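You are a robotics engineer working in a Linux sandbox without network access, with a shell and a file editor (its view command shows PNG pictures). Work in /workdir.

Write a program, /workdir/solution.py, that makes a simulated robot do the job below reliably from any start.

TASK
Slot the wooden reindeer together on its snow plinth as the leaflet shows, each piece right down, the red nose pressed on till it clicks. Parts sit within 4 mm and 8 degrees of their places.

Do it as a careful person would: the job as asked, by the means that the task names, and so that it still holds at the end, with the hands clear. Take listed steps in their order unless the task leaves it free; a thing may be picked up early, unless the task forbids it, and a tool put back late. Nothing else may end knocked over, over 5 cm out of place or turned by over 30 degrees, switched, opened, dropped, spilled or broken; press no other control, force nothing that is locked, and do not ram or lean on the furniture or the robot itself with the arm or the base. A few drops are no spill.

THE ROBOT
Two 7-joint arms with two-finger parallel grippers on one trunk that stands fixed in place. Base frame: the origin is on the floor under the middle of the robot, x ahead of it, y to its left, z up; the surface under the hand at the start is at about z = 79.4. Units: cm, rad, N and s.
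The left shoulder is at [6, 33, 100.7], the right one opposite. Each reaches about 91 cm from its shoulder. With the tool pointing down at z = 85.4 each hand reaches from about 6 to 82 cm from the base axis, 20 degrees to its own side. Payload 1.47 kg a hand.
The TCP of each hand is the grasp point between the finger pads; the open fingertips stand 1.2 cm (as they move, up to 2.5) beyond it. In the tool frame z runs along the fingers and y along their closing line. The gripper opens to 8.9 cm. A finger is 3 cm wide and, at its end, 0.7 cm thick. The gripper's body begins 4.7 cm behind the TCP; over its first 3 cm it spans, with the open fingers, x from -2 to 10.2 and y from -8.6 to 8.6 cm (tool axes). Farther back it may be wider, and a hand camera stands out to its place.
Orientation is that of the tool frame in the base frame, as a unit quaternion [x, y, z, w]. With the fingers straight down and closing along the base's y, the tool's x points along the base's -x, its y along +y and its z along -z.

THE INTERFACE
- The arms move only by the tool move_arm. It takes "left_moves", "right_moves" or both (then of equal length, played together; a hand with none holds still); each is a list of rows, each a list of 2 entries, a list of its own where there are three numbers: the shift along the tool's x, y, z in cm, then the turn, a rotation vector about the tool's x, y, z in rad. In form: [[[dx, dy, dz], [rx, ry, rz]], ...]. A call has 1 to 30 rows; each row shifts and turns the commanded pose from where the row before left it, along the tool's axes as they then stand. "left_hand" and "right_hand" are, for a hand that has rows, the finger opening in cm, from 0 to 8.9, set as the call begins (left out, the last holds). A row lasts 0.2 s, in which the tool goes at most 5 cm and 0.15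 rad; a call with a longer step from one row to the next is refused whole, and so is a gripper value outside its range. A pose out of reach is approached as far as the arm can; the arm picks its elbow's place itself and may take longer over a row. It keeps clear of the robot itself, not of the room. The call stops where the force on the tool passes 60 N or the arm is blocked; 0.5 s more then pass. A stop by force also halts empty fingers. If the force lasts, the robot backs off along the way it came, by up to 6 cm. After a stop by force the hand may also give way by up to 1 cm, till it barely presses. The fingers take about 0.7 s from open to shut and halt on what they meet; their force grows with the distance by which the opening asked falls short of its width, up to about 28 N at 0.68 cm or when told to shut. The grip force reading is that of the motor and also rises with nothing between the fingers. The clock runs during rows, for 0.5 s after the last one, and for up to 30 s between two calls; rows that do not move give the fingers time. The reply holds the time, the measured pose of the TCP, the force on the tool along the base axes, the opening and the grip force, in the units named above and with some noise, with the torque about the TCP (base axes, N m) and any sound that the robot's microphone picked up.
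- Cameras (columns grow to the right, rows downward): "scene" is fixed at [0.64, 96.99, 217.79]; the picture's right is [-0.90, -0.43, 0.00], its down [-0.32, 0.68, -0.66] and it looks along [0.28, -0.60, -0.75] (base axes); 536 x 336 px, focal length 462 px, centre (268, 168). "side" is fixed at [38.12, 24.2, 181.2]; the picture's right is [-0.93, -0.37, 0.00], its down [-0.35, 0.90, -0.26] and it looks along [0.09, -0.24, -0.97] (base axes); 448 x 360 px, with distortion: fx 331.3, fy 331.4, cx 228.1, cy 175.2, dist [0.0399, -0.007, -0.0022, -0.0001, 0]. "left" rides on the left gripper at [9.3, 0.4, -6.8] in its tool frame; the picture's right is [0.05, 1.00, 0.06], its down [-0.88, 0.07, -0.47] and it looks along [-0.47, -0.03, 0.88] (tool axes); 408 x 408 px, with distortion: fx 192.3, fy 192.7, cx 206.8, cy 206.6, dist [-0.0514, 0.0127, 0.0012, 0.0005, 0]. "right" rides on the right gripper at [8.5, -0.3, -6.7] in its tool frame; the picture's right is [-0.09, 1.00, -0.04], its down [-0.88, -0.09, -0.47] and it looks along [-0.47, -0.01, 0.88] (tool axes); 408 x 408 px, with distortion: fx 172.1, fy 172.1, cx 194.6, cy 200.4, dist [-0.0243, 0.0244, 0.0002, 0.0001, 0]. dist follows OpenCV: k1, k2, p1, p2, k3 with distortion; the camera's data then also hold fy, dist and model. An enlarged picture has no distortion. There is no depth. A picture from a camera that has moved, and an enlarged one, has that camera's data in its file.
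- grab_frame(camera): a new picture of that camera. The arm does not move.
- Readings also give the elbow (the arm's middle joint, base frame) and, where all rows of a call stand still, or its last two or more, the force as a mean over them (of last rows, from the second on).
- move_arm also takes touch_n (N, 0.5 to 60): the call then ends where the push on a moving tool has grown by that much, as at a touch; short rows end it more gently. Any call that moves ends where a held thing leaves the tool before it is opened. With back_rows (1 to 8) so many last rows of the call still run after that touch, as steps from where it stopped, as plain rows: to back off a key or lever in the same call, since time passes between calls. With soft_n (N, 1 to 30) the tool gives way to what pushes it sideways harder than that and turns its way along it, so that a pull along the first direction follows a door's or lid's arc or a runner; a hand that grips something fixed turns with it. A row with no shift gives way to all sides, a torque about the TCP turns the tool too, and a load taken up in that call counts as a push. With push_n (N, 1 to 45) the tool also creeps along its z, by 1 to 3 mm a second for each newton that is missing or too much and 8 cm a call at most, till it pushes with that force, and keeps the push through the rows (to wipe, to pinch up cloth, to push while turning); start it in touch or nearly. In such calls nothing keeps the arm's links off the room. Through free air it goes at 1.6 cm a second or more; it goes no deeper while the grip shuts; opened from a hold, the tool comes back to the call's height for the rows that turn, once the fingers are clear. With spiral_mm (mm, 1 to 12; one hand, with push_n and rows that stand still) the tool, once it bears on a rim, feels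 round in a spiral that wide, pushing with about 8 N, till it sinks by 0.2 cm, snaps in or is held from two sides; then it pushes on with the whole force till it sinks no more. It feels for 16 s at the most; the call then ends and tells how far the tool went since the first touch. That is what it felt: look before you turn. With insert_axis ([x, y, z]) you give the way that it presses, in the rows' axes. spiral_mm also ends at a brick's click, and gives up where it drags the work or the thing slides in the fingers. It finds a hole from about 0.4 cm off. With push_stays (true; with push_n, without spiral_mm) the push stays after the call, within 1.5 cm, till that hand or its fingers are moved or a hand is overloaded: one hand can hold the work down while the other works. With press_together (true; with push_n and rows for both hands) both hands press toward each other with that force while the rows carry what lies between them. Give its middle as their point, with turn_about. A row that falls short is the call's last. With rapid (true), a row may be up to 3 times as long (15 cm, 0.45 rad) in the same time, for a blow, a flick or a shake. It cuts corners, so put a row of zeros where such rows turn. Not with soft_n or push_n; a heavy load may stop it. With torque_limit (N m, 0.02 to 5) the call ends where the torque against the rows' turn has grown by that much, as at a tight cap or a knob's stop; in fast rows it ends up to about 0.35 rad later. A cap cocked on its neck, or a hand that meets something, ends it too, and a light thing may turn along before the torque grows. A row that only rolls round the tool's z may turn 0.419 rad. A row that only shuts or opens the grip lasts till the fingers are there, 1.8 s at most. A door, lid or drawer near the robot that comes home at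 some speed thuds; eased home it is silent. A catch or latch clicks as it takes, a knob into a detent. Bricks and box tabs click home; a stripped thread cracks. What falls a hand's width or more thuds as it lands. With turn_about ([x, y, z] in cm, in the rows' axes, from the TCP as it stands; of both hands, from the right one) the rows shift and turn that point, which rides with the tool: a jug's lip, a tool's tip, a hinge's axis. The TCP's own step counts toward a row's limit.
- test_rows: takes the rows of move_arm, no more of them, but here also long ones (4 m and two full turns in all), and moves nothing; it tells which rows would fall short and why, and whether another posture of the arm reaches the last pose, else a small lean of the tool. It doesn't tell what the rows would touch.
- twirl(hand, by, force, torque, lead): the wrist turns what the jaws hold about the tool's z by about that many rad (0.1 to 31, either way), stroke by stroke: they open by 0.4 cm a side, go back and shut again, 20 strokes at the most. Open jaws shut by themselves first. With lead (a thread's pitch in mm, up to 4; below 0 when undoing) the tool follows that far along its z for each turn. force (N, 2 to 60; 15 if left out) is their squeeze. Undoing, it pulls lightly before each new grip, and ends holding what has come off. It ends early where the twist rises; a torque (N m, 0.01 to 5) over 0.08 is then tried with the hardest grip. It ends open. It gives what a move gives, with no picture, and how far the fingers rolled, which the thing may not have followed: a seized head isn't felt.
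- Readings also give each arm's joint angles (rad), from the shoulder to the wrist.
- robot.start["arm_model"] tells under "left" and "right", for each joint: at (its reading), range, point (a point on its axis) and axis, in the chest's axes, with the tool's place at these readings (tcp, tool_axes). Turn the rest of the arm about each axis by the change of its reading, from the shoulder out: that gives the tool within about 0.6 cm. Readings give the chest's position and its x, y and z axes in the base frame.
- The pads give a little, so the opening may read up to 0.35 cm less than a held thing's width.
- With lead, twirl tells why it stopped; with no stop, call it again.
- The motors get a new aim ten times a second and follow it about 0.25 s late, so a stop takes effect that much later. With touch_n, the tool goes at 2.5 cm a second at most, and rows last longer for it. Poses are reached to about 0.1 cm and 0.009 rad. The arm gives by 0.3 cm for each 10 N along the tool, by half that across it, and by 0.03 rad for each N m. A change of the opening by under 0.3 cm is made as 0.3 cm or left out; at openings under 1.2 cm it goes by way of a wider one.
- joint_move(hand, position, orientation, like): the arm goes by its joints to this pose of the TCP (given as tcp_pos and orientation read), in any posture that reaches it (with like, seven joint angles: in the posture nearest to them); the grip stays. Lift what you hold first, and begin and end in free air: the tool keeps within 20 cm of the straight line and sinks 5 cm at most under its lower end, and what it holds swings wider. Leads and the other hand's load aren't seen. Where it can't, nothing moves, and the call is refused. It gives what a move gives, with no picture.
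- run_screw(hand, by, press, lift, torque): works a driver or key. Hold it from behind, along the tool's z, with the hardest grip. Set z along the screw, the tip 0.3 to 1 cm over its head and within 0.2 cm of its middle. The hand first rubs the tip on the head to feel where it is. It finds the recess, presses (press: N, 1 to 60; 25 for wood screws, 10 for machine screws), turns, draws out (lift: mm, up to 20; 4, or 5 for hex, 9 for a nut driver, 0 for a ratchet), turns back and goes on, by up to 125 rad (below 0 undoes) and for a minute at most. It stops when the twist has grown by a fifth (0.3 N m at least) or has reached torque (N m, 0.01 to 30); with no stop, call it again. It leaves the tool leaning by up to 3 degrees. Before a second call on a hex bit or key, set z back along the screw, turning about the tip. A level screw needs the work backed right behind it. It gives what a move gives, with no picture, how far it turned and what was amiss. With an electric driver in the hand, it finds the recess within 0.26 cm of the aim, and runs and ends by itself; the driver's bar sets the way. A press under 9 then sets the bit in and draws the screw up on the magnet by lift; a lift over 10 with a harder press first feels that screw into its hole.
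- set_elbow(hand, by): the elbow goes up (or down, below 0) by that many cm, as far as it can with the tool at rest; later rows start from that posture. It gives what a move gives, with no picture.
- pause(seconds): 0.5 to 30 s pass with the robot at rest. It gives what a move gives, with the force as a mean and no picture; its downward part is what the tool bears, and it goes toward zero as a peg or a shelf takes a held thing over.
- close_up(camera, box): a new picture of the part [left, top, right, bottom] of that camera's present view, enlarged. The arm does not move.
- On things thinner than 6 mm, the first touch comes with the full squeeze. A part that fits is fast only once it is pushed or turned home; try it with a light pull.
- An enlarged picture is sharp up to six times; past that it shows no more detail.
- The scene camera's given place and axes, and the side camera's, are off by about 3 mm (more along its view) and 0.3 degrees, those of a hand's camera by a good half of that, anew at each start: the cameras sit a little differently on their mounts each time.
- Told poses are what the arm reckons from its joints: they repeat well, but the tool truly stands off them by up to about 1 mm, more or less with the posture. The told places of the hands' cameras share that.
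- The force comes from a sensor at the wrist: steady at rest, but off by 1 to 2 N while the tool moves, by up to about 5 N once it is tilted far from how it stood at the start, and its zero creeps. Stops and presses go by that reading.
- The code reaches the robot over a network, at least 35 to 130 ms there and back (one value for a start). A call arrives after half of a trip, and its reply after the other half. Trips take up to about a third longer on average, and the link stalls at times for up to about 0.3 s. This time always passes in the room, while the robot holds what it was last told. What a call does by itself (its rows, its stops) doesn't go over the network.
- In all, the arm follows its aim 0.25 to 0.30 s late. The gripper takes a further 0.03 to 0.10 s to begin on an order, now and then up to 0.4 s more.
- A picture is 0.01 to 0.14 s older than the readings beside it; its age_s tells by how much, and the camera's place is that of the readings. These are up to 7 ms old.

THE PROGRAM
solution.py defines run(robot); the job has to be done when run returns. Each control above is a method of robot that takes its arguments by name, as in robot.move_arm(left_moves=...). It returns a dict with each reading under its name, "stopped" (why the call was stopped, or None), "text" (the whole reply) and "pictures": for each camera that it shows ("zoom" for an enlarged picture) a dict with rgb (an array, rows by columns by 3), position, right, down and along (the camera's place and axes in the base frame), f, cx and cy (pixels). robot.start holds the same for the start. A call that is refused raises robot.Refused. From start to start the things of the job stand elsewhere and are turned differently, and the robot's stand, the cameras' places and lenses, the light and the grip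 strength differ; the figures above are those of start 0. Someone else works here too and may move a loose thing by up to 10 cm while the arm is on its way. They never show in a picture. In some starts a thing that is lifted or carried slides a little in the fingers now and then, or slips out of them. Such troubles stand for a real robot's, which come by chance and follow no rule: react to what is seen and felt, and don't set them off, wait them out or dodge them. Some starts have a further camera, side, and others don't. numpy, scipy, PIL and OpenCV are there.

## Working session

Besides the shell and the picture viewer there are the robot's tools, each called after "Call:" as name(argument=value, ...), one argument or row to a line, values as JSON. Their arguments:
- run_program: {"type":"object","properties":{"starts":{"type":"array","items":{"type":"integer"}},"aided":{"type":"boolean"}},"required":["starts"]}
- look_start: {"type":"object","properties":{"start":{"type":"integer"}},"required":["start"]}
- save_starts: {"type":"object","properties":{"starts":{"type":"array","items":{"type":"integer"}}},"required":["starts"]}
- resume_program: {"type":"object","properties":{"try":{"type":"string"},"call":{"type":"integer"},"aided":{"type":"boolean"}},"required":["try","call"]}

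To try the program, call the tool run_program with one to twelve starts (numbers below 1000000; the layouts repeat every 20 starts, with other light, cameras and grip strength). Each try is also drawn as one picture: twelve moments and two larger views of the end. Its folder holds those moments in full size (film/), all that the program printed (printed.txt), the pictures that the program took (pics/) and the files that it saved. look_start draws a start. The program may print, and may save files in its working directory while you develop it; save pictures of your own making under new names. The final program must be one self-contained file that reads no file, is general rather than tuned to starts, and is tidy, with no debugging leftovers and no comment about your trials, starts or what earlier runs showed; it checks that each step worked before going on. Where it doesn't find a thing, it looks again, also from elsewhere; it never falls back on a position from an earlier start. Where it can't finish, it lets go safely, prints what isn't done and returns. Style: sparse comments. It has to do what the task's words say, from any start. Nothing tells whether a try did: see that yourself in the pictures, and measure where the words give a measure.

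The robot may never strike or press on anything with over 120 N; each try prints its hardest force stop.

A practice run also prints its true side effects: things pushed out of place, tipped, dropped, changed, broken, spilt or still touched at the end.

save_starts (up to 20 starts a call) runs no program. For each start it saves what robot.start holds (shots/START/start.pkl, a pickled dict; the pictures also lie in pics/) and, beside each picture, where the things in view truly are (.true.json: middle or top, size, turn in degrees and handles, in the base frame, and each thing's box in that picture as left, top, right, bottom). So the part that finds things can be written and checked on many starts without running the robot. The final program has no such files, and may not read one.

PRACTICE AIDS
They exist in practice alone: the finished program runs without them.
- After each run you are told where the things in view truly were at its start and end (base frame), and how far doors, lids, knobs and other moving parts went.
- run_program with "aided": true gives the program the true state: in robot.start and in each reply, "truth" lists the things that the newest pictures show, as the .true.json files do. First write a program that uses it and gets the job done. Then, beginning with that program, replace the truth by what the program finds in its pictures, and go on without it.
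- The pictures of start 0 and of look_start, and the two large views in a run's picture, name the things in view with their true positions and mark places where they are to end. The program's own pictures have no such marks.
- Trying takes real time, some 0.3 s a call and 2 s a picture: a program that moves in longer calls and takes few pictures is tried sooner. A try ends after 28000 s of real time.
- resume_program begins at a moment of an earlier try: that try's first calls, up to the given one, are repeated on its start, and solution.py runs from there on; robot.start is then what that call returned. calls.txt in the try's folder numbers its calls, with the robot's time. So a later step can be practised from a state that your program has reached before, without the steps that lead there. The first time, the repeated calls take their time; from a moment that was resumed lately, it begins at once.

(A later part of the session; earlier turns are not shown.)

```bash
cd /workdir && cat src/m_bench.py src/n_scout.py
```

```text
# ---------------------------------------------------------------- getting about

class Bench:
    """What is known of the workplace, and how the hands get about in it."""

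    def __init__(self, robot):
        NOW['b'] = self  #D
        self.robot = robot
        self.left, self.right = self.arms = Arm(robot, 'left'), Arm(robot, 'right')
        self.left.other, self.right.other = self.right, self.left
        self.stretch = np.ones(2)
        plates = make_plates()
        self.board = Thing('board', plates['board'], self.stretch)
        self.plinth = Thing('plinth', plates['plinth'], self.stretch)
        self.parts = [Thing(kind, plates[kind], self.stretch) for kind in SEARCH_ORDER]
        self.holders, self.last_seen, self.tried, self.disturbed = [], {}, set(), False
        self.misses, self.mirages = [], []  # grasps that did not hold, and places where a part turned out not to be
        self.done = {}  # step: its part
        self.built = {}  # part: its pose on the plinth
        self.held = {}  # arm: part and grasp
        self.caught = {}  # the same for a nose that has slipped, and may ride behind the pads until they open

    @property
    def level(self):
        return self.board.T[2, 3]

    @property
    def carried(self):
        return [part for part, _ in self.held.values()]

    @property
    def loose(self):
        return [part for part in self.parts if part not in [*self.built, *self.carried]]

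    def things(self, but=()):
        return [t for t in [self.plinth] + self.holders + self.parts if t.T is not None and t not in but]

    def leaflet(self):
        """Points on the leaflet at its nearest: it leans back from behind the board and any part that lies there."""
        seen = np.vstack([self.plinth.outline()] + [part.outline() for part in self.parts if part.T is not None])
        x, y, z = (apply(inverse(self.board.T), seen) / self.board.scale).T[..., None]
        u, high = np.meshgrid(np.arange(-38, 39, 1.5), np.arange(0, 30, 1.5))
        foot = (y + 0.5 - 0.6 * z - 0.3 * np.abs(u[0] - x)).max(0, initial=12.5)
        return self.board.at(np.dstack([u, foot + 0.5 * high, high]).reshape(-1, 3))

    def floor(self, points):
        """The height of the table, the board or the plinth under the points."""
        u, v, _ = (apply(inverse(self.board.T), points) / self.stretch[0]).T
        off_board = (u < BOARD[0]) | (u > BOARD[1]) | (v < BOARD[2]) | (v > BOARD[3])
        u, v, _ = (apply(inverse(self.plinth.T), points) / self.stretch[0] / self.plinth.plate.high).T
        return self.level + self.stretch[1] * (PLINTH_HIGH * (np.hypot(u, v) < 1) - BOARD_THICK * off_board)

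    def obstacles(self, but=()):
        """Points on all that a hand could meet. What a part may lie on is given a little low, to be come near."""
        low = np.vstack([self.board.cloud(), self.plinth.cloud()] + [thing.cloud() for thing in self.holders])
        parts = [part.cloud() for part in self.parts if part.T is not None and part not in but]
        peg = self.board.at(PEG + np.array(list(product((-0.25, 0.25), (-0.25, 0.25), (0, -0.5)))))
        return np.vstack([self.leaflet(), low - 0.17 * UP, peg] + parts)

    def above_floor(self, T, opening):
        points = apply(T, hand_points(opening))
        return (points[:, 2] - self.floor(points)).min()

    def cells(self, points):
        return tuple(np.clip(np.round(apply(inverse(self.board.T), points)[:, :2]).astype(int) + 80, 0, 159).T)

    def skyline(self):
        """Heights to stay above, cm by cm. Loose parts get a wide berth, since someone may move them."""
        total = np.full((160, 160), self.level + 12 * any(part.T is None for part in self.parts), np.float32)
        for things, berth in (([], 1), (self.things(self.carried), 3), (self.things([*self.carried, *self.built]), 9)):
            points = np.vstack([thing.cloud() for thing in things]) if things else self.leaflet()
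            heights = np.zeros_like(total)
            np.maximum.at(heights, self.cells(points), points[:, 2])
            disc = cv2.getStructuringElement(cv2.MORPH_ELLIPSE, (2 * berth + 1,) * 2)
            total = np.maximum(total, cv2.dilate(heights, disc))
        return total

    def bulk(self, arm):
        """Points on the hand and its load, in the tool's axes."""
        if arm in self.held:
            return np.vstack([hand_points(arm.width), apply(inverse(arm.T), self.held[arm][0].outline())])
        return np.vstack([hand_points(0.0), hand_points(OPEN)])

    def cruise(self, arm, start, goal, skyline):
        """The height of the TCP at which the hand and its load clear everything between two poses."""
        distance, angle = apart(start, goal)
        points, height = self.bulk(arm), 0.0
        for share in np.linspace(0, 1, 1 + int(np.ceil(distance / 2 + angle / 0.15))):
            T = between(start, goal, share)
            places = apply(T, points)
            height = max(height, (skyline[self.cells(places)] - places[:, 2]).max() + T[2, 3])
        return height + 2.0 + arm.droop * (arm in self.held)

    def go(self, arm, *goals, step=4.0, **options):
        """A straight move that keeps track of the load, and is gentler with one."""
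        reply = arm.move(*goals, step=min(step, 2.5) if arm in self.held else step, **options)
        self.follow()
        return reply

    def follow(self):
        for arm, (part, grasp) in list(self.held.items()):
            part.T = arm.T @ inverse(grasp.hand)
            if 0.3 < arm.width < grasp.width - 0.6:
                arm.grip(0.0)
            if arm.width <= 0.3 < grasp.width:
                del self.held[arm]
                if part.kind == 'nose':
                    self.caught[arm] = (copy(part), grasp._replace(width=0.0))
                raise self.lost(part, 'slipped out of the fingers')

    def lose(self, part):
        if part.T is not None:
            self.last_seen[part.kind], part.T, self.disturbed = copy(part), None, True

    def lost(self, part, why):
        note('LOST', part.kind, why, apply(inverse(self.board.T), part.middle))  #D
        self.lose(part)
        return Lost('the %s %s' % (part.kind, why))

    def gap(self, arm, q, others):
        """The least distance between this arm and the other one in any of its given postures."""
        if q is None:
            return -np.inf
        a, radii = arm.chain.spheres(q)
        return min(((cdist(a, b) - radii[:, None] - radii).min() for b, _ in map(arm.other.chain.spheres, others)),
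                   default=np.inf)

    def effort(self, arm, T, lift, cant=CANT):
        """How awkward a pose and the lift from it are; infinite where the forearm would not keep off things."""
        q, cost = arm.chain.posture(arm.chain.eased(T, cant))
        if q is None:
            return np.inf
        middles = arm.chain.spheres(q)[0][:8]
        if middles[:, 2].min() < self.level + 9 or cdist(middles, self.obstacles(self.carried)[::5]).min() < 7.5:
            return np.inf
        return (cost + arm.chain.posture(arm.chain.eased(shifted(T, UP * lift), cant))[1]) / 2

    def park(self, arm, route=(), berth=3.0):
        """Takes a hand aside, as far as is needed to give the other arm's route this berth."""
        spots = [pose([x, y * arm.out, self.level + 27], pointing(-UP, heading(np.pi + turn * arm.out)))
                 for x, y, turn in ((36, 36, 0.7), (34, 54, 0.9), (22, 68, 1.3))]
        gaps = [min(berth, self.gap(arm, arm.chain.posture(T)[0], route)) for T in spots]
        return self.travel(arm, spots[np.argmax(gaps)])

    def drawn_in(self, arm, T):
        """T, or the nearest pose that is in reach."""
        inward = unit((arm.chain.shoulder - T[:3, 3]) * [1, 1, 0])
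        poses = [arm.chain.eased(shifted(T, inward * back), 0.25, 68.5) for back in range(0, 20, 3)]
        return next((T for T in poses if arm.chain.posture(T)[0] is not None), T)

    def glide(self, arm, goal, **options):
        goals = arm.waypoints(goal)
        if arm.reaches(*goals):
            self.go(arm, *goals, **options)
        return arm.is_at(goal)

    def jump(self, arm, goal, skyline):
        """Goes by the joints, unless the hand would sweep through something on that way."""
        q = arm.chain.posture(goal)[0]
        if q is None:
            return False
        lowest = min(arm.T[2, 3], goal[2, 3]) - SAG
        sweep = [raised(arm.chain.forward(angles)[0], lowest) for angles in np.linspace(arm.q, q, 16)]
        if any(T[2, 3] < self.cruise(arm, T, T, skyline) - 1.5 for T in sweep):
            note('sweep', arm.side, min(T[2, 3] - self.cruise(arm, T, T, skyline) for T in sweep), arm.q, q)  #D
            return False
        there = arm.jump(goal, q)
        self.follow()
        return there

    def swing(self, arm, goal, skyline, **options):
        """Crosses by the joints, above all that stands on the board, since the hand strays and sags on the way."""
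        top = max(self.level + 12, *(thing.outline()[:, 2].max() for thing in self.things(self.carried)))
        hang = max(-(self.bulk(arm) @ T[2, :3]).min() for T in (arm.T, goal))
        for height in top + hang + SAG + np.array([1.5, 7.0]):
            up, down = ([self.drawn_in(arm, raised(T, z)) for z in np.linspace(T[2, 3], height, 3)[1:]]
                        for T in (arm.T, goal))
            if apart(arm.T, up[1])[0] > 0.3:
                self.go(arm, *up)
            if self.jump(arm, down[1], skyline):
                self.go(arm, down[0], goal, **options)
                break
        return arm.is_at(goal)

    def make_way(self, arm, route, berth):
        """Sends the other hand aside, unless it is at work."""
        if not arm.other.busy:
            was_busy, arm.busy = arm.busy, True
            self.park(arm.other, route, berth)
            arm.busy = was_busy

    def travel(self, arm, goal, opening=None, rest=0):
        """Up, across and down to goal. Tells whether the hand got there."""
        skyline, poses = self.skyline(), [arm.T, *arm.waypoints(goal)]
        height = max(self.cruise(arm, A, B, skyline) for A, B in zip(poses, poses[1:]))
        start, end = (self.drawn_in(arm, raised(T, height)) if T[2, 3] < height else T for T in (arm.T, goal))
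        q, final = (arm.chain.posture(T)[0] for T in (end, goal))
        if q is None or final is None:
            note('travel: no posture', arm.side, goal[:3, 3], goal[:3, 2], height)  #D
            return False
        route = [arm.q, *arm.chain.postures(start, end, 4), final]
        gaps = [self.gap(arm, angles, [arm.other.q]) for angles in route]
        if min(gaps) < min(1.0, gaps[0] - 1) or gaps[-1] < 0:
            note('crowded', arm.side)  #D
            self.make_way(arm, route, 3.0)
        arm.watching = False
        if apart(start, arm.T)[0] > 0.3:
            self.go(arm, self.over(arm, arm.T, height), start)
        options = dict(opening=opening, rest=rest if end is goal else 0)
        bent_back = arm.q[5] < -0.3 and q[5] > 0.3 or arm.q[2] < 0 < q[2]
        straight = arm in self.held or np.abs(q - arm.q).max() < 2.2 and not bent_back
        if not (straight and self.glide(arm, end, **options) or self.swing(arm, end, skyline, **options)):
            self.make_way(arm, route, 10.0)
            if not (self.glide(arm, end, **options) or self.swing(arm, end, skyline, **options)):
                note('travel failed', arm.side, arm.q, q)  #D
                return False
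        for _ in range(2):
            # near full stretch the elbow has to be just right, and a shoulder bent back soon comes to its end
            if final[3] < 1.1 and np.abs(q - arm.q).max() > 0.25 or arm.q[2] < 0 < q[2]:
                note('elbow', arm.side, arm.q, q)  #D
                if not arm.is_at(end):
                    self.go(arm, self.over(arm, arm.T, height), end)
                if not self.jump(arm, end, skyline):
                    self.swing(arm, end, skyline)
            if apart(arm.T, goal)[0] > 0.3:
                if self.go(arm, self.over(arm, goal, height), goal, step=3.0, rest=rest)['stopped']:
                    break
            if apart(arm.T, goal)[0] > 0.4: note('travel short', arm.side, *apart(arm.T, goal), arm.q, final)  #D
            if arm.is_at(goal):
                return True
        return False

    @staticmethod
    def over(arm, T, height):
        """The pose through which a hand leaves or comes to T on its way at this height."""
        rise = np.clip(height - T[2, 3], 0, 7)
        return arm.chain.eased(shifted(T, UP * rise), 0.017 * rise, 69.5)

    def reach(self, arm, goal, opening=None):
        if not self.travel(arm, goal, opening, rest=2):
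            arm.failures += 1
            raise Trouble('the %s hand did not get to where it was needed' % arm.side)

    def vantage(self, arm, points, eye, skyline, others=()):
        """A tool pose that has the camera at eye and the points in view, or None."""
        sight, best = unit(points.mean(0) - eye), (np.inf, None)
        limit = 0.94 * min(arm.lens['rgb'].shape[:2]) / 2 / arm.lens['f']
        for turn in (0.0, 0.5, -0.4, 1.0, -0.8, 1.5):
            upright = pointing(-UP, heading(np.pi + arm.out * turn))
            axis = upright @ unit([-0.35, 0, 1])
            swing = unit(np.cross(axis, sight)) * np.arccos(np.clip(axis @ sight, -1, 1))
            for share in (0.0, 0.35, 0.7, 1.0):
                R = rot(swing * share) @ upright
                T = pose(eye - R @ arm.mount[:3, 3], R)
                seen = apply(inverse(T @ arm.mount), points)
                lost = (np.abs(seen[:, :2]).max(1) > limit * seen[:, 2]) | hand_hides(T, OPEN, eye, points)
                cost = 6 * lost.mean() + 0.15 * abs(turn) + 0.1 * share
                if lost.mean() > 0.25 or cost + 0.1 > best[0] or T[2, 3] < self.cruise(arm, T, T, skyline):
                    continue
                q, effort = arm.chain.posture(T)
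                if cost + effort < best[0] and self.gap(arm, q, others) > 3:
                    best = (cost + effort, T)
        return best[1]

    def view_from(self, arm, points, eyes, others=()):
        """Brings the camera to the first of the eyes that it can take."""
        skyline = self.skyline()
        for eye in eyes:
            T = self.vantage(arm, points, eye, skyline, others)
            if T is not None and self.travel(arm, T, OPEN, rest=2):
                note('view', arm.side, [e is eye for e in eyes].index(True), apply(inverse(self.board.T), eye), T[:3, 2], arm.q)  #D
                return True
        note('NO VIEW', arm.side)  #D
        return False

    def look_from(self, arm, points, eye):
        """A picture from a place in the board's axes, or from as near to it as is comfortable."""
        eye, easy = self.board.at(eye), arm.chain.shoulder * [0, 0.6, 0] + [34, 0, self.level + 36]
        self.view_from(arm, points, [eye + share * (easy - eye) for share in (0.0, 0.2, 0.45, 0.7, 1.0)])
        return arm.look(points, 0.8)

    def watch(self, arm, points, others=(), sides=(0.8, 1.0, 0.6, 0.35)):
        """Sets this hand's camera low and aslant to the reindeer, to see the points."""
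        ways = [far * np.array([-arm.out * np.sin(side) * np.cos(high), -np.cos(side) * np.cos(high), np.sin(high)])
                for high in (0.35, 0.5, 0.65, 0.8) for side in sides for far in (27, 32)]
        eyes = [points.mean(0) + self.board.T[:3, :3] @ way for way in ways]
        arm.watching = self.view_from(arm, points, eyes, others)


# ---------------------------------------------------------------- finding everything

class Scout(Bench):
    def find_plinth(self):
        found = [oval for data in self.robot.start['pictures'].values() for oval in ovals(Picture(data))]
        high = max(arm.T[2, 3] for arm in self.arms)
        for x, y in ((38, 22), (46, 16), (32, 16), (52, 30)):
            for arm in sorted(self.arms, key=lambda a: a.out * a.T[1, 3]):
                T = pose([x, arm.out * y, high], pointing(-UP, heading(np.pi)))
                q = arm.chain.posture(T)[0]
                if q is not None:
                    arm.jump(T, q)
            if match_ovals(found) is None:
                for camera in self.robot.start['pictures']:
                    found += ovals(Picture(self.robot.grab_frame(camera=camera)['pictures'][camera]))
            if match_ovals(found) is not None:
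                self.plinth.T, self.stretch[:] = match_ovals(found)
                self.board.T = self.plinth.T
                return
        raise Trouble('the plinth was not found')

    def photograph(self, arm, zone):
        """Three pictures of a zone of the board."""
        grid = np.meshgrid(np.linspace(*zone[:2], 4), np.linspace(*zone[2:], 3), [0, 8])
        points = self.board.at(np.stack(grid, -1).reshape(-1, 3))
        u, v = np.clip(np.mean(zone[:2]), -26, 26), np.clip(np.mean(zone[2:]), -14, 4)
        return [self.look_from(arm, points, [u + arm.out * aside, v - back, high])
                for aside, back, high in ((0, 3, 38), (12, 19, 32), (-12, 19, 32))]

    def survey(self):
        """Finds the plinth and the parts, the kit's stretch, and how the hand cameras truly sit."""
        self.find_plinth()
        rim, close, wide = self.plinth.outline(), [], []
        for arm, zone in zip(self.arms, ZONES):
            close.append(self.look_from(arm, rim, [-2 * arm.out, -9, 26]))
            R = pointing(-UP, self.board.T[:3, 0] * arm.out)
            if self.travel(arm, pose(self.board.at([-3 * arm.out, -2, 27]) - R @ arm.mount[:3, 3], R), rest=2):
                close.append(arm.look(rim, 0.8))
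            close.append(self.look_from(arm, rim, [-24 * arm.out, -19, 22]))
            wide.append(self.photograph(arm, zone))

        plinth, level = self.plinth, [1, 1, 1, 0, 0, 0.05]
        plinth.T, self.stretch[:] = match_ovals([oval for p in close for oval in ovals(p)]) or (plinth.T, self.stretch)
        fit(close, [plinth], [plinth], [pose_knob([plinth], level), stretch_knob(self.stretch, [0.05, 0.03])],
            (0.8, 0.5, 0.3))
        cameras = [mount_knob(arm) for arm in self.arms] + [place_knob(picture) for picture in close]
        traces = fit(close, [plinth], [plinth], [pose_knob([plinth], level), stretch_knob(self.stretch, [0.05, 0.03])]
                     + cameras)
        if agreement(traces) < 0.6:
            raise Trouble('the plinth was not recognised')
        self.board.T = plinth.T
        self.holders = [Thing('holder', holder(length), self.stretch, pose(self.board.at([u, v, 0]), plinth.T[:3, :3]))
                        for u, v, length in HOLDERS]
        for pictures, zone in zip(wide, ZONES):
            self.identify(pictures, zone, STANDING)
        found = [part for part in self.parts if part.T is not None and part.kind != 'nose']
        for part in found:
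            self.settle(part)
        knobs = [pose_knob([part], [0.3, 0.3, 0.01, 0.01, 0.003, 0.05]) for part in found]
        knobs += [pose_knob([plinth], [0.1, 0.1, 0, 0, 0, 0.01])]
        knobs += [place_knob(picture) for picture in sum(wide, [])] + [stretch_knob(self.stretch, [0.01, 0.04])]
        traces = fit(close + sum(wide, []), found + [plinth], self.things(), knobs + cameras)
        note('survey', shot('survey', close + sum(wide, []), self.things()), self.stretch * 100, [(p.kind, round(float(agreement(traces, p)), 2)) for p in found], [a.correction[:3, 3] for a in self.arms])  #D

    def guesses(self, part, evidence, zone, extent):
        """Batches of poses to try, the likeliest kind of pose first, each with how far off they may be."""
        if part.kind == 'nose':
            places = red_balls(evidence, self.things([part, self.plinth, *self.holders]), NOSE_RADIUS * self.stretch[0])
            mouths = [place - UP * NOSE_FLAT * self.stretch[1] for place in places if place[2] < self.level + 4]
            yield [pose(mouth, self.board.T[:3, :3]) for mouth in mouths], [0.5, 0.5, 0.5, 0, 0, 0]
            return
        # further scans also count the pixels of the holders and of the plinth, against which a part can all but vanish
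        scans = [Scan(part, evidence, self.things([part, *but]), self.board, np.add(zone, [-6, 6, -6, 6]))
                 for but in [[], self.holders] + [[self.plinth]] * bool(zone[0] < 10 and zone[1] > -10)]
        upright, anyhow = [0.5, 0.5, 0.1, 0.03, 0.01, 0.1], [0.7, 0.7, 0.7, 0.2, 0.2, 0.2]
        yield [thing.T for thing, (u, v, _) in zip(self.holders, HOLDERS)
               if zone[0] < u < zone[1] and zone[2] < v < zone[3] and part.kind != 'body'], upright
        if part.kind in self.last_seen:
            last = self.last_seen[part.kind]
            frame = pose(last.middle)
            yield [frame @ nudge @ inverse(frame) @ last.T for nudge in nudges(12, [0.8] * 3 + [0.3] * 3)], anyhow
        for scan in scans[:2]:
            yield [T for score, T in scan.standing() if score > 0.3], upright
        lying, leaning = [scan.lying for scan in scans] + [scans[0].on_edge], [scan.leaning for scan in scans[::2]]
        for poses in lying * (extent >= LYING) + leaning * (extent >= LEANING):
            yield [T for score, T in poses() if score > 0.2], anyhow

    def merit(self, part, traces):
        """How well the pictures bear out a pose. Edges seen end-on, or those of another thing, prove nothing."""
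        shown = sorted(agreement([trace]) for trace in traces)
        if len(shown) < 2 or shown[-2] < 0.5:
            return 0.0
        if part.kind != 'nose':
            faces = [t for t in traces if abs(unit(t.picture.T[:3, 3] - part.middle) @ part.T[:3, 1]) > 0.2]
            sunk = sum(part.overlap(other) for other in [self.board, *self.things([part])] if other.kind != 'nose')
            refuted = sum(np.linalg.norm(part.middle - place) < 0.5 for place in self.mirages)
            allowed = 0.3 if part.T[2, 2] > 0.99 else 0.15  # an upright part may stand in a holder
            if all(agreement([t]) < 0.6 or t.miscoloured() for t in faces) or sunk > allowed or refuted > 2:
                return 0.0
        return agreement(traces, least=len(part.plate.points))

    def locate(self, part, evidence, zone, extent):
        best, pictures = (0.7, None), [e.picture for e in evidence]
        for poses, spread in self.guesses(part, evidence, zone, extent):
            for part.T in poses:
                traces = fit(pictures, [part], self.things(), [pose_knob([part], spread, pose(part.middle))],
                             (spread[0], 0.45, 0.3, 0.15, 0.08))
                match = (self.merit(part, traces), part.T)
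                if match[0] > 0.88:
                    best = match
                    break
                # a middling match has to hold up in an enlarged picture
                if match[0] > best[0] + 0.01 and self.confirm(part, [pictures[-1].arm.look(part.outline(), 1.0)]):
                    best = match
            if best[0] > 0.78:
                break
        part.T = best[1]
        if part.T is not None: note('found' if not extent else 'FOUND', part.kind, best[0], apply(inverse(self.board.T), part.middle), 'y', self.board.T[:3, :3].T @ part.T[:3, 1], 'z', self.board.T[:3, :3].T @ part.T[:3, 2], off(part))  #D
        return part.T is not None

    def identify(self, pictures, zone, extent):
        """Looks in the pictures for each part whose place is not known."""
        evidence, absent = [Evidence(picture, self.board) for picture in pictures], set()
        for part in self.parts:
            if part.T is None and part.kind not in absent and not self.locate(part, evidence, zone, extent):
                absent.add(part.kind)

    def nearer(self, point):
        return self.left if point[1] > 0 else self.right

    def search(self, kind):
        """Looks for a loose part of this kind, first where it was last seen, then all over the board and round it."""
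        zones, places = [MIDDLE_ZONE, *ZONES], []
        if kind in self.last_seen:
            u, v = apply(inverse(self.board.T), self.last_seen[kind].middle)[:2] / self.stretch[0]
            places.append(((u - 12, u + 12, v - 12, min(v + 12, 14)), LEANING))
            zones.sort(key=lambda zone: abs(zone[0] + zone[1] - 2 * u))
        places += [(zone, LYING) for zone in zones + OUTER_ZONES]
        places += [(np.add(zone, [4, 4, 3, 3]), LEANING) for zone in zones]
        missing = [part for part in self.parts if part.kind == kind and part.T is None]
        for zone, extent in places:
            pictures = self.photograph(self.nearer(self.board.at([np.mean(zone[:2]), np.mean(zone[2:]), 0])), zone)
            self.track_board(pictures)
            for part in self.loose:
                if part.T is not None and not self.confirm(part, pictures):
                    self.lose(part)
            self.identify(pictures, zone, extent)
            note('search', kind, np.array(zone), shot('search', pictures, self.loose), usage())  #D
            self.disturbed = False
            if all(part.T is not None for part in missing):
                return
        if all(part.T is None for part in self.loose if part.kind == kind):
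            raise Gone('the %s could not be found' % kind)

    def track_board(self, pictures):
        """Follows the board by its holders, if it has been nudged."""
        before = self.board.T
        put, spread = pose_knob([self.board, *self.holders], [0.5, 0.5, 0, 0, 0, 0.01])
        traces = fit(pictures, self.holders, self.things(), [(put, spread)], (0.8, 0.5, 0.3, 0.15))
        note('board', agreement(traces, least=500), six(before, self.board.T))  #D
        if agreement(traces, least=500) < 0.6 or apart(before, self.board.T)[0] < 0.3:
            put(np.zeros(6))

    def refind_plinth(self, pictures):
        """Looks for the plinth, with all that stands on it, round where it was."""
        whole, before = [self.plinth, *self.built], self.plinth.T
        u, v = apply(inverse(self.board.T), before[:3, 3])[:2] / self.stretch[0]
        scan = Scan(self.plinth, [Evidence(picture, self.board) for picture in pictures], self.things(whole),
                    self.board, (u - 13, u + 13, v - 13, v + 13))
        best = (0.6, before)
        for T in [before] + [T for _, T in scan.standing()]:
            self.set_plinth(T if T[:3, 0] @ before[:3, 0] > 0 else T @ pose(R=rot(UP * np.pi)))
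            merit = agreement(fit(pictures, [self.plinth], self.things(), [pose_knob(whole, [1, 1, 0, 0, 0, 0.1])],
                                  (1.0, 0.6, 0.3, 0.15)))
            best = max(best, (merit, self.plinth.T), key=lambda v: v[0])
        self.set_plinth(best[1])
        note('refind', best[0], six(before, best[1]), shot('refind', pictures, [self.plinth]))  #D

    def check_plinth(self, arm):
        before = self.plinth.T
        there = self.confirm(self.plinth, [arm.look()])
        self.plinth.T = before
        if not there:
            self.refind_plinth([hand.look() for hand in self.arms])

    def set_plinth(self, T):
        self.plinth.T = T
        for part, place in self.built.items():
            part.T = T @ place

    def settle(self, part):
        """Takes a part that is nearly upright or flat on the ground to be just so."""
        middle, points = part.middle, part.outline()
        if np.ptp(self.floor(points)) > 0 and part.kind != 'nose':
            return
        for axis in (part.T[:3, 2], part.T[:3, 1], -part.T[:3, 1]):
            if axis[2] > np.cos(0.05):
                part.T = pose(middle, rot(np.cross(axis, UP))) @ pose(-middle) @ part.T
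        low = part.outline()[:, 2].min() - self.floor(middle)
        if abs(low) < 0.3:
            part.T = shifted(part.T, -low * UP)

    def confirm(self, part, pictures):
        """Refines a loose part's pose. False where the pictures show that it is no longer there."""
        before, frame = part.T, pose(part.middle)
        spread = [0.2, 0.2, 0.08] + ([0, 0, 0] if part.kind == 'nose' else [0.01, 0.01, 0.03])
        traces = fit(pictures, [part], self.things(), [pose_knob([part], spread, frame)])
        note('confirm', part.kind, shot('confirm', pictures, [part]), agreement(traces), [t.count for t in traces], six(before, part.T))  #D
        if agreement(traces) > 0.5:
            return True
        part.T = before
        return sum(trace.count for trace in traces) < 20
```

```bash
cd /workdir && cat src/o_hand.py
```

```text
# ---------------------------------------------------------------- choosing grasps

# goal: which way round the part is to sit, or None where it is only taken up.
Plan = namedtuple('Plan', 'arm grasp goal')


def cheapest(candidates):
    """Yields (cost, item) in rising order. Each item gives its cost term by term, so poor ones take little time."""
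    heap = [(0.0, i, item, terms) for i, (item, terms) in enumerate(candidates)]
    while heap:
        cost, i, item, terms = heapq.heappop(heap)
        term = next(terms, None)
        if term is None:
            yield cost, item
        elif term < np.inf:
            heapq.heappush(heap, (cost + term, i, item, terms))


def first(ranked):
    return next((item for _, item in ranked), None)


class Planner:
    """Rates the grasps of one part by room and reach, where it is and where it is to go."""

    def __init__(self, bench, part, seats):
        self.bench, self.part, self.seats = bench, part, seats
        self.others, self.own, self.known = bench.obstacles([part]), part.cloud(), {}
        self.grasps = grasps_of(part)

    def once(self, key, function, *arguments):
            self.known[key] = function(*arguments)

    def effort(self, arm, T, lift, grain):
        key = (arm, grain, *np.round(T[:3, 3] / grain), *np.round(T[:3, :3].ravel() * 12 / grain))
        return self.once(key, self.bench.effort, arm, T, lift)

    def pick_cost(self, T, grasp):
        if self.bench.above_floor(T, grasp.width) < -0.05 or hand_clearance(T, grasp.wide, self.own) < 0.12:
            return np.inf
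        free = room(T, grasp.wide, way_in(T), self.others)
        if free < 0.15 or hand_clearance(T, grasp.width, self.others) < 0.1:
            return np.inf
        return 1.5 * max(0, 0.6 - free)

    def put_cost(self, T, grasp):
        free = min(room(T, grasp.loose, way, self.others) for way in (UP, -T[:3, 2]))
        return 1.5 * max(0, 0.45 - free) if free > 0.12 and self.bench.above_floor(T, grasp.width) > 0.1 else np.inf

    def terms(self, arm, grasp, goal, picks):
        missed = sum(part is self.part and np.linalg.norm(grasp.hand[:3, 3] - at) < 1 for part, at in self.bench.misses)
        yield grasp.cost + arm.failures + 2 * missed
        stations = []
        if picks:
            T = self.part.T @ grasp.hand
            stations.append((T, 2.5, self.pick_cost))
            yield 0.03 * max(0, 10 - arm.out * T[1, 3])
        if goal is not None:
            T = self.seats(grasp)[goal] @ grasp.hand
            stations.append((T, 8.0, self.put_cost))
            yield 0.5 * (1 + T[2, 2]) + 0.15 * apart(stations[0][0], T)[1] if T[2, 2] < 0.1 else np.inf
        rough = sum(self.effort(arm, T, lift, 4.0) for T, lift, _ in stations)
        yield rough
        for T, _, cost in stations:
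            yield self.once(T.tobytes(), cost, T, grasp)
        yield sum(self.effort(arm, T, lift, 0.01) for T, lift, _ in stations) - rough

    def plans(self, grasps, arms, picks=True, puts=True):
        goals = range(1 + (self.part.kind != 'body')) if puts else [None]
        return cheapest((Plan(*choice), self.terms(*choice, picks)) for choice in product(arms, grasps, goals))

    def direct(self):
        return first(self.plans([grasp for grasp in self.grasps if grasp.by != 'edges'], self.bench.arms))

    def meeting(self, giver, taker):
        """A pose of the part in which both hands hold it with ease, leaning toward each other."""
        bench, skyline = self.bench, self.once('skyline', self.bench.skyline)
        a, b = giver.grasp.hand, taker.grasp.hand
        wedge = pose((a[:3, 3] + b[:3, 3]) / 2, pointing(a[:3, 2] + b[:3, 2], a[:3, 2]))
        turns = sorted(product((0.0, 0.3, -0.3), (-0.3, 0.1, -0.7), (0.0, 0.5, -0.5)), key=np.linalg.norm)
        for turn in turns[:14]:
            R = rot(turn) @ pointing(-UP, heading(-giver.arm.out * np.pi / 2))
            T = pose(bench.board.at(CLEARING), R) @ inverse(wedge)
            hands = [(giver.arm, T @ a), (taker.arm, T @ b)]
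            cloud = apply(T @ inverse(self.part.T), self.own)
            lift = max((skyline[bench.cells(cloud)] + 2 - cloud[:, 2]).max(),
                       *(bench.cruise(arm, H, H, skyline) - H[2, 3] for arm, H in hands))
            hands.append((taker.arm, T @ b @ pose(-UP * STAND_OFF)))
            if all(bench.effort(arm, shifted(H, UP * lift), 3.0) < 0.7 for arm, H in hands):
                return shifted(T, UP * lift)
        return None

    def passing(self):
        """Plans for a hand that takes the part up and for the one that takes it over, and where the two meet."""
        best, tried = (np.inf, None), 0
        if not self.grasps:
            return None
        pads = np.array([apply(g.hand, [(x, y * g.loose, fingertip(g.width)) for x in (-PAD, 0, PAD)
                                        for y in (-0.5, 0.5)]) for g in self.grasps])
        aheads = np.array([g.hand[:3, 2] for g in self.grasps])
        for cost, taker in self.plans(face_grasps(self.part), self.bench.arms, picks=False):
            if cost + self.grasps[0].cost > best[0] - 0.6 or tried > 40:
                break
            T = taker.grasp.hand
            x, _, z = np.moveaxis(apply(inverse(T), pads), 2, 0)
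            clear = ((np.abs(x) > PAD + 0.4) | (z > 2.9)).all(1) & (np.abs(aheads @ T[:3, 2] + 0.3) < 0.6)
            givers = self.plans(compress(self.grasps, clear), [taker.arm.other], puts=False)
            for more, giver in islice(givers, 30):
                if cost + more > best[0] - 0.1:
                    break
                points = apply(giver.grasp.hand, hand_points(giver.grasp.loose, 5))
                if room(T, TAKE_OVER, -T[:3, 2], points) > 0.3:
                    meeting, tried = self.meeting(giver, taker), tried + 1
                    if meeting is not None:
                        best = (cost + more, (giver, taker, meeting))
                    break
        note('passing', best[0], tried)  #D
        return best[1]


# ---------------------------------------------------------------- handling parts

class Handler(Scout):
    def hold(self, arm, part, grasp):
        self.held[arm] = (part, grasp._replace(hand=inverse(part.T) @ arm.T))

    def close_on(self, arm, grasp, hand, way):
        """Grips, if the fingers got to where they were sent. On a miss they open and draw back."""
        if (arm.T[:3, 3] - hand[:3, 3]) @ way < 0.35:
            arm.grip(0.0)
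        arm.droop = DROOP
        note('grip', arm.width, grasp.width, arm.force, arm.T[:3, 3] - hand[:3, 3])  #D
        if abs(arm.width - grasp.width) < (0.3 if grasp.by == 'faces' else 0.55):
            return True
        arm.grip(grasp.wide)
        arm.move(shifted(arm.T, way * 7), step=1.5)
        return False

    def way_out(self, arm):
        """The shift that draws a load out from under what overhangs it, or None where it is to go straight up."""
        part, grasp = self.held[arm]
        own, others = part.cloud(), self.obstacles([part])
        others = others[others[:, 2] > own[:, 2].min() + 0.3]
        tall = others[others[:, 2] > self.level + HOLDER_HIGH + 0.3]

        def overhung(shift):
            return ((cdist((own + shift)[:, :2], tall[:, :2]) < 0.5) & (own[:, 2:] < tall[:, 2])).any()

        def free(shift):
            hand = hand_clearance(shifted(arm.T, shift), grasp.width, others)
            return hand > 0.1 and cdist(own + shift, others).min() > 0.3

        ways = [heading(turn) for turn in np.arange(12) * np.pi / 6] if overhung(0.0) else []
        for far in np.arange(0.5, 8, 0.5):
            ways = [way for way in ways if free(way * far + 0.3 * UP)]
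            for way in ways:
                if not overhung(way * far):
                    return way * far + 0.3 * UP
        return None

    def lift(self, arm, unloaded, by_way_of):
        """Lifts a gripped part. If more than its own weight comes along, it is set back and let go."""
        (part, grasp), aside = self.held[arm], self.way_out(arm)
        if by_way_of is not None:
            note('unjam', six(part.T, by_way_of))  #D
            self.go(arm, by_way_of @ grasp.hand, step=0.15, turn=0.02)
        elif aside is not None:
            note('way out', aside)  #D
            self.go(arm, shifted(arm.T, aside * UP), shifted(arm.T, aside), step=0.2, touch_n=6)
        start = arm.T
        for height in (0.6, 2.5):
            self.go(arm, shifted(start, UP * height), step=0.3 * height)
            note('lift', arm.force - unloaded)  #D
            if unloaded[2] - arm.force[2] > 2.5:
                self.go(arm, start, step=0.15)
                self.release(arm)
                arm.failures += 1
                raise self.lost(part, 'got caught')

    def pick(self, part, plan, by_way_of=None):
        """Takes the part, if it is still where it was seen."""
        arm, grasp = plan.arm, plan.grasp
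        hand = part.T @ grasp.hand
        way = way_in(hand)
        note('pick', part.kind, arm.side, grasp.by, grasp.cost, 'tip', apply(grasp.hand, [0, 0, 2.5]), grasp.hand[:3, 1], grasp.hand[:3, 2], 'z', hand[:3, 2])  #D
        over = np.clip(part.outline()[:, 2].max() - hand_lowest(hand, grasp.wide), 0, 5) + 2.5
        self.reach(arm, arm.chain.eased(shifted(hand, way * over), 0.15), grasp.wide)
        if not self.confirm(part, [arm.look(part.outline(), 1.0)]):
            self.mirages.append(part.middle)
            raise self.lost(part, 'had been moved')
        self.settle(part)
        hand, unloaded = arm.chain.eased(part.T @ grasp.hand, CANT), arm.force
        if grasp.by == 'edges':
            # feel for what the part lies on; the fingertips reach farther as they close
            sink = (fingertip(grasp.width) - fingertip(grasp.wide)) * -hand[2, 2]
            arm.move(shifted(hand, way * 1.2), step=1.0)
            arm.move(shifted(hand, -way * (sink + 0.45)), step=0.2, touch_n=3)
            arm.move(shifted(arm.T, way * (sink + 0.06)))
        else:
            arm.move(shifted(hand, way * (over - 1.5)), hand, step=0.5, touch_n=4)
        if not self.close_on(arm, grasp, hand, way):
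            arm.failures += 1
            self.misses.append((part, grasp.hand[:3, 3]))
            raise self.lost(part, 'could not be gripped')
        if grasp.by != 'edges':
            part.T = arm.T @ inverse(grasp.hand)
        self.hold(arm, part, grasp)
        self.lift(arm, unloaded, by_way_of)

    def release(self, arm, back=5.0):
        """Opens a little and draws the fingers back."""
        arm.grip(self.held.pop(arm)[1].loose)
        self.go(arm, shifted(arm.T, -back * arm.T[:3, 2]), step=1.2, rest=2)

    def fit_piece(self, part, pictures, frame, scope, knobs=()):
        """Fits a part, starting afresh within `scope` of its pose while the pictures disagree. True if they agree."""
        before, best, spread = part.T, (0.0, part.T), np.minimum(scope, 1.6) / 4
        for count, moved in enumerate(frame @ nudges(150, scope)):
            part.T = moved @ inverse(frame) @ before
            traces = fit(pictures, [part], self.things(), [pose_knob([part], spread, moved), *knobs],
                         (0.6, 0.4, 0.25, 0.12, 0.07))
            merit = agreement(traces, least=35)
            if merit > best[0] + 0.06:
                best = (merit, part.T)
                info = (count, [(t.count, round(float(agreement([t])), 2)) for t in traces])  #D
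            if best[0] > 0.8 - 0.0005 * count:
                break
        part.T = best[1] if best[0] > 0.55 else before
        note('  piece', part.kind, shot('piece', pictures, [part]), best[0], six(before, part.T), *(info if best[0] else ()), off(part))  #D
        return best[0] > 0.55

    def fit_load(self, arm, pictures, knobs=()):
        """Measures how a part sits in the fingers, in which it may have slid or swung."""
        self.follow()
        part, grasp = self.held[arm]
        scope = {'ball': [1.2, 0.8, 1.2, 0, 0, 0], 'faces': [2.6, 0.24, 2.6, 0, 0.7, 0],
                 'edges': [1.2, 0.5, 1.2, 0.3, 0.6, 0.3]}[grasp.by]
        seen = self.fit_piece(part, pictures, arm.T @ pose(UP * 1.8), scope, knobs)
        self.hold(arm, part, grasp)
        arm.droop = DROOP if seen else BLIND_DROOP
        return seen

    def pass_over(self, part, giver, taker, meeting):
        """One hand takes the part up as it lies, and the other takes it from that hand by its faces."""
        self.pick(part, giver)
        self.reach(giver.arm, meeting @ self.held[giver.arm][1].hand)
        giver.arm.busy = True
        arm, grasp = taker.arm, taker.grasp
        note('take', arm.side, 'tip', apply(grasp.hand, [0, 0, 2.5]), grasp.hand[:3, 2], apply(inverse(self.board.T), part.middle), giver.arm.T[:3, 2])  #D
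        ahead = apply(inverse(part.T @ grasp.hand), part.outline())
        over = fingertip(0) + 2.0 - ahead[np.abs(ahead[:, 0]) < 4, 2].min()
        self.reach(arm, part.T @ grasp.hand @ pose(-UP * STAND_OFF), TAKE_OVER)
        for back in (over + 3, over):
            self.go(arm, part.T @ grasp.hand @ pose(-UP * back), step=2.0, rest=2)
            pictures = [hand.look(part.outline(), 1.0) for hand in (arm, giver.arm)]
            if not self.fit_load(giver.arm, pictures, [place_knob(pictures[1], 0.15)]):
                raise Trouble('the %s could not be seen in the fingers' % part.kind)
        hand = part.T @ grasp.hand
        self.go(arm, hand @ pose(-UP * (over - 1)), hand, step=0.5, touch_n=4)
        if not self.close_on(arm, grasp._replace(wide=TAKE_OVER), hand, -hand[:3, 2]):
            raise Trouble('the %s could not be taken over' % part.kind)
        self.held[arm] = (part, grasp)
        giver.arm.busy, arm.busy = False, True
        self.release(giver.arm, 10.0)

    def resting_place(self, arm):
        """A pose of the hand that rests its load on a free spot, as nearly upright (or flat) as the hand allows."""
        part, grasp = self.held[arm]
        up = -grasp.hand[1, :3] * np.sign(grasp.hand[1, 2]) if grasp.by == 'edges' else grasp.hand[2, :3]
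        own, others = apply(inverse(arm.T), part.cloud()), self.obstacles([part])
        standing = others[others[:, 2] > self.level + 0.1][::2]

        def terms(T, cost):
            yield cost
            cloud = apply(T, own)
            free = np.ptp(self.floor(cloud)) == 0 and cdist(cloud[::4], standing).min() > 1.5
            yield 0.0 if free and self.above_floor(T, grasp.width) > -0.05 else np.inf
            yield 0.0 if room(T, grasp.loose, UP, standing) > 0.5 else np.inf
            yield self.effort(arm, T, 4.0)

        candidates, tilt = [], np.arccos(np.clip(-up[2], -1, 1))
        for lean in np.r_[tilt, np.arange(0, tilt, 0.15)]:
            axis = rot(lean * unit(np.cross(-UP, up))) @ -UP
            for yaw, aside in product(np.arange(12) * np.pi / 6, (0, -6, 6, 12)):
                R = rot(UP * yaw) @ pointing(axis, np.cross(axis, [0.1, 1, 0.1])).T
                cloud = own @ R.T
                T = pose(self.board.at(CLEARING + [aside, 0, 0]) - [*cloud[:, :2].mean(0), cloud[:, 2].min()], R)
                candidates.append((T, terms(T, 2 * (tilt - lean) + 0.02 * abs(aside) + 0.1 * apart(arm.T, T)[1])))
        return first(cheapest(candidates))

    def put_down(self, arm):
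        part, low = self.held[arm][0], apply(arm.T, self.bulk(arm))[:, 2].min()
        places = [self.resting_place(arm), shifted(arm.T, self.board.at(CLEARING) - [*part.middle[:2], low])]
        note('put down', part.kind, None if places[0] is None else ((places[0] @ inverse(self.held[arm][1].hand))[:3, 2], places[0][:3, 2]))  #D
        T = next((T for T in places if T is not None and self.travel(arm, shifted(T, arm.droop * UP))), None)
        if T is None:
            T = shifted(arm.T, UP * (self.level - part.outline()[:, 2].min()))
        self.go(arm, shifted(T, -UP), step=0.2, touch_n=2.5)
        self.release(arm)
        self.lose(part)

    def inspect_nose(self, nose, place):
        """Finds the nose near a place. Returns the way that its hole opens, or None where that is out of sight."""
        around = place + 2.5 * spiral(12)
        u, v, high = apply(inverse(self.board.T), place) / self.board.scale
        pictures = [self.look_from(self.nearer(place), around, [u + aside, v - back, high + more])
                    for aside, back, more in ((0, -2, 26), (11, 10, 21), (-11, 10, 21))]
        self.last_seen['nose'] = Thing('nose', nose.plate, self.stretch, pose(place - UP * NOSE_FLAT))
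        if not self.locate(nose, [Evidence(picture, self.board) for picture in pictures], None, LYING):
            raise Lost('the nose is not where it was')
        return spot_hole(nose, pictures)

    def roll(self, nose, hole):
        """Rolls the nose onto its hole under shut fingertips. Returns where to, or None for want of room."""
        radius, others = NOSE_RADIUS * self.stretch.mean(), self.obstacles([nose])
        others = others[others[:, 2] > self.level + 0.1]

        def stroke(way, angle, rock, facing):
            for share in np.linspace(0, 1, 5):
                R = rot(np.cross(UP, way) * rock * (share - 0.5)) @ pointing(-UP, way)
                contact = [radius * (angle - rock) * (0.5 - share), 0, fingertip(0) + radius]
                yield pose(nose.middle + way * radius * angle * share - R @ contact, R @ rot(UP * facing))

        def terms(arm, poses, end, cost):
            yield cost + 0.1 * apart(arm.T, poses[0])[1] + 0.3 * (arm is not self.nearer(end))
            track = np.linspace(nose.middle, end, 6)
            level = (self.floor(np.vstack([p + 2.5 * spiral(20) for p in track])) == self.level).all()
            run_out = end + 2 * unit(end - nose.middle)
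            yield 0.0 if level and cdist([*track, run_out], others).min() > 1.8 else np.inf
            yield 0.0 if min(room(T, 0.0, UP, others) for T in poses) > 0.4 else np.inf
            yield sum(self.effort(arm, T, 4.0, 0.0) for T in poses[::4])

        candidates = []
        for way in (heading(np.arctan2(hole[1], hole[0]) + turn) for turn in np.arange(12) * np.pi / 6):
            angle, miss = np.arctan2(hole @ way, -hole[2]) % (2 * np.pi) - 0.2, abs(hole @ np.cross(UP, way))
            if miss > 0.15 or angle > 3.1:
                continue
            # the hand rocks through what the fingertips are too narrow to roll; a flat that faces up is only tipped
            angle, rock = (angle, max(0.0, angle - 1.8)) if angle < 2.6 else (1.1, 1.1)
            for arm, facing in product(self.arms, (0.0, np.pi)):
                option = (arm, list(stroke(way, angle, rock, facing)), nose.middle + way * radius * angle)
                candidates.append((option, terms(*option, 3 * miss)))
        arm, poses, end = first(cheapest(candidates)) or (None,) * 3
        note('roll', arm and arm.side, end)  #D
        if arm:
            self.reach(arm, shifted(poses[0], 1.5 * UP), 0.0)
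            if arm.move(shifted(poses[0], -0.7 * UP), step=0.15, touch_n=2.5)['stopped']:
                sunk = arm.T[:3, 3] - poses[0][:3, 3]
                arm.move(*(shifted(T, sunk) for T in poses), step=0.3, turn=0.05, push_n=5)
                note('rolled', sunk, arm.T[:3, 3] - poses[-1][:3, 3], arm.force, off(nose))  #D
            arm.move(shifted(arm.T, 0.5 * UP), shifted(arm.T, 2 * UP), step=0.3)
        return end

    def stand_nose(self, nose, in_doubt):
        """Gets the nose to stand on its hole. If in doubt, it is first rolled about to make the hole show."""
        place, (u, v, _) = nose.middle, self.board.T[:3, :3].T
        inward = u if (self.board.at(CLEARING) - place) @ u > 0 else -u
        guesses = [0.8 * way + 0.6 * UP for way in (inward, inward, v) if in_doubt]
        for _ in range(10):
            hole = self.inspect_nose(nose, place)
            if hole is None and not guesses:
                return
            place = self.roll(nose, guesses[0] if hole is None else hole)
            if place is None:
                self.clear(nose)
                place = self.last_seen['nose'].middle
            else:
                guesses = guesses[1:] if hole is None else []
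        raise Trouble('the nose would not stand on its hole')

    def clear(self, part):
        """Moves a part, as it lies, to a free spot."""
        planner = Planner(self, part, None)
        plan = first(planner.plans(planner.grasps, self.arms, puts=False))
        if plan is None:
            raise self.lost(part, 'offered no grasp')
        self.pick(part, plan)
        self.put_down(plan.arm)
```

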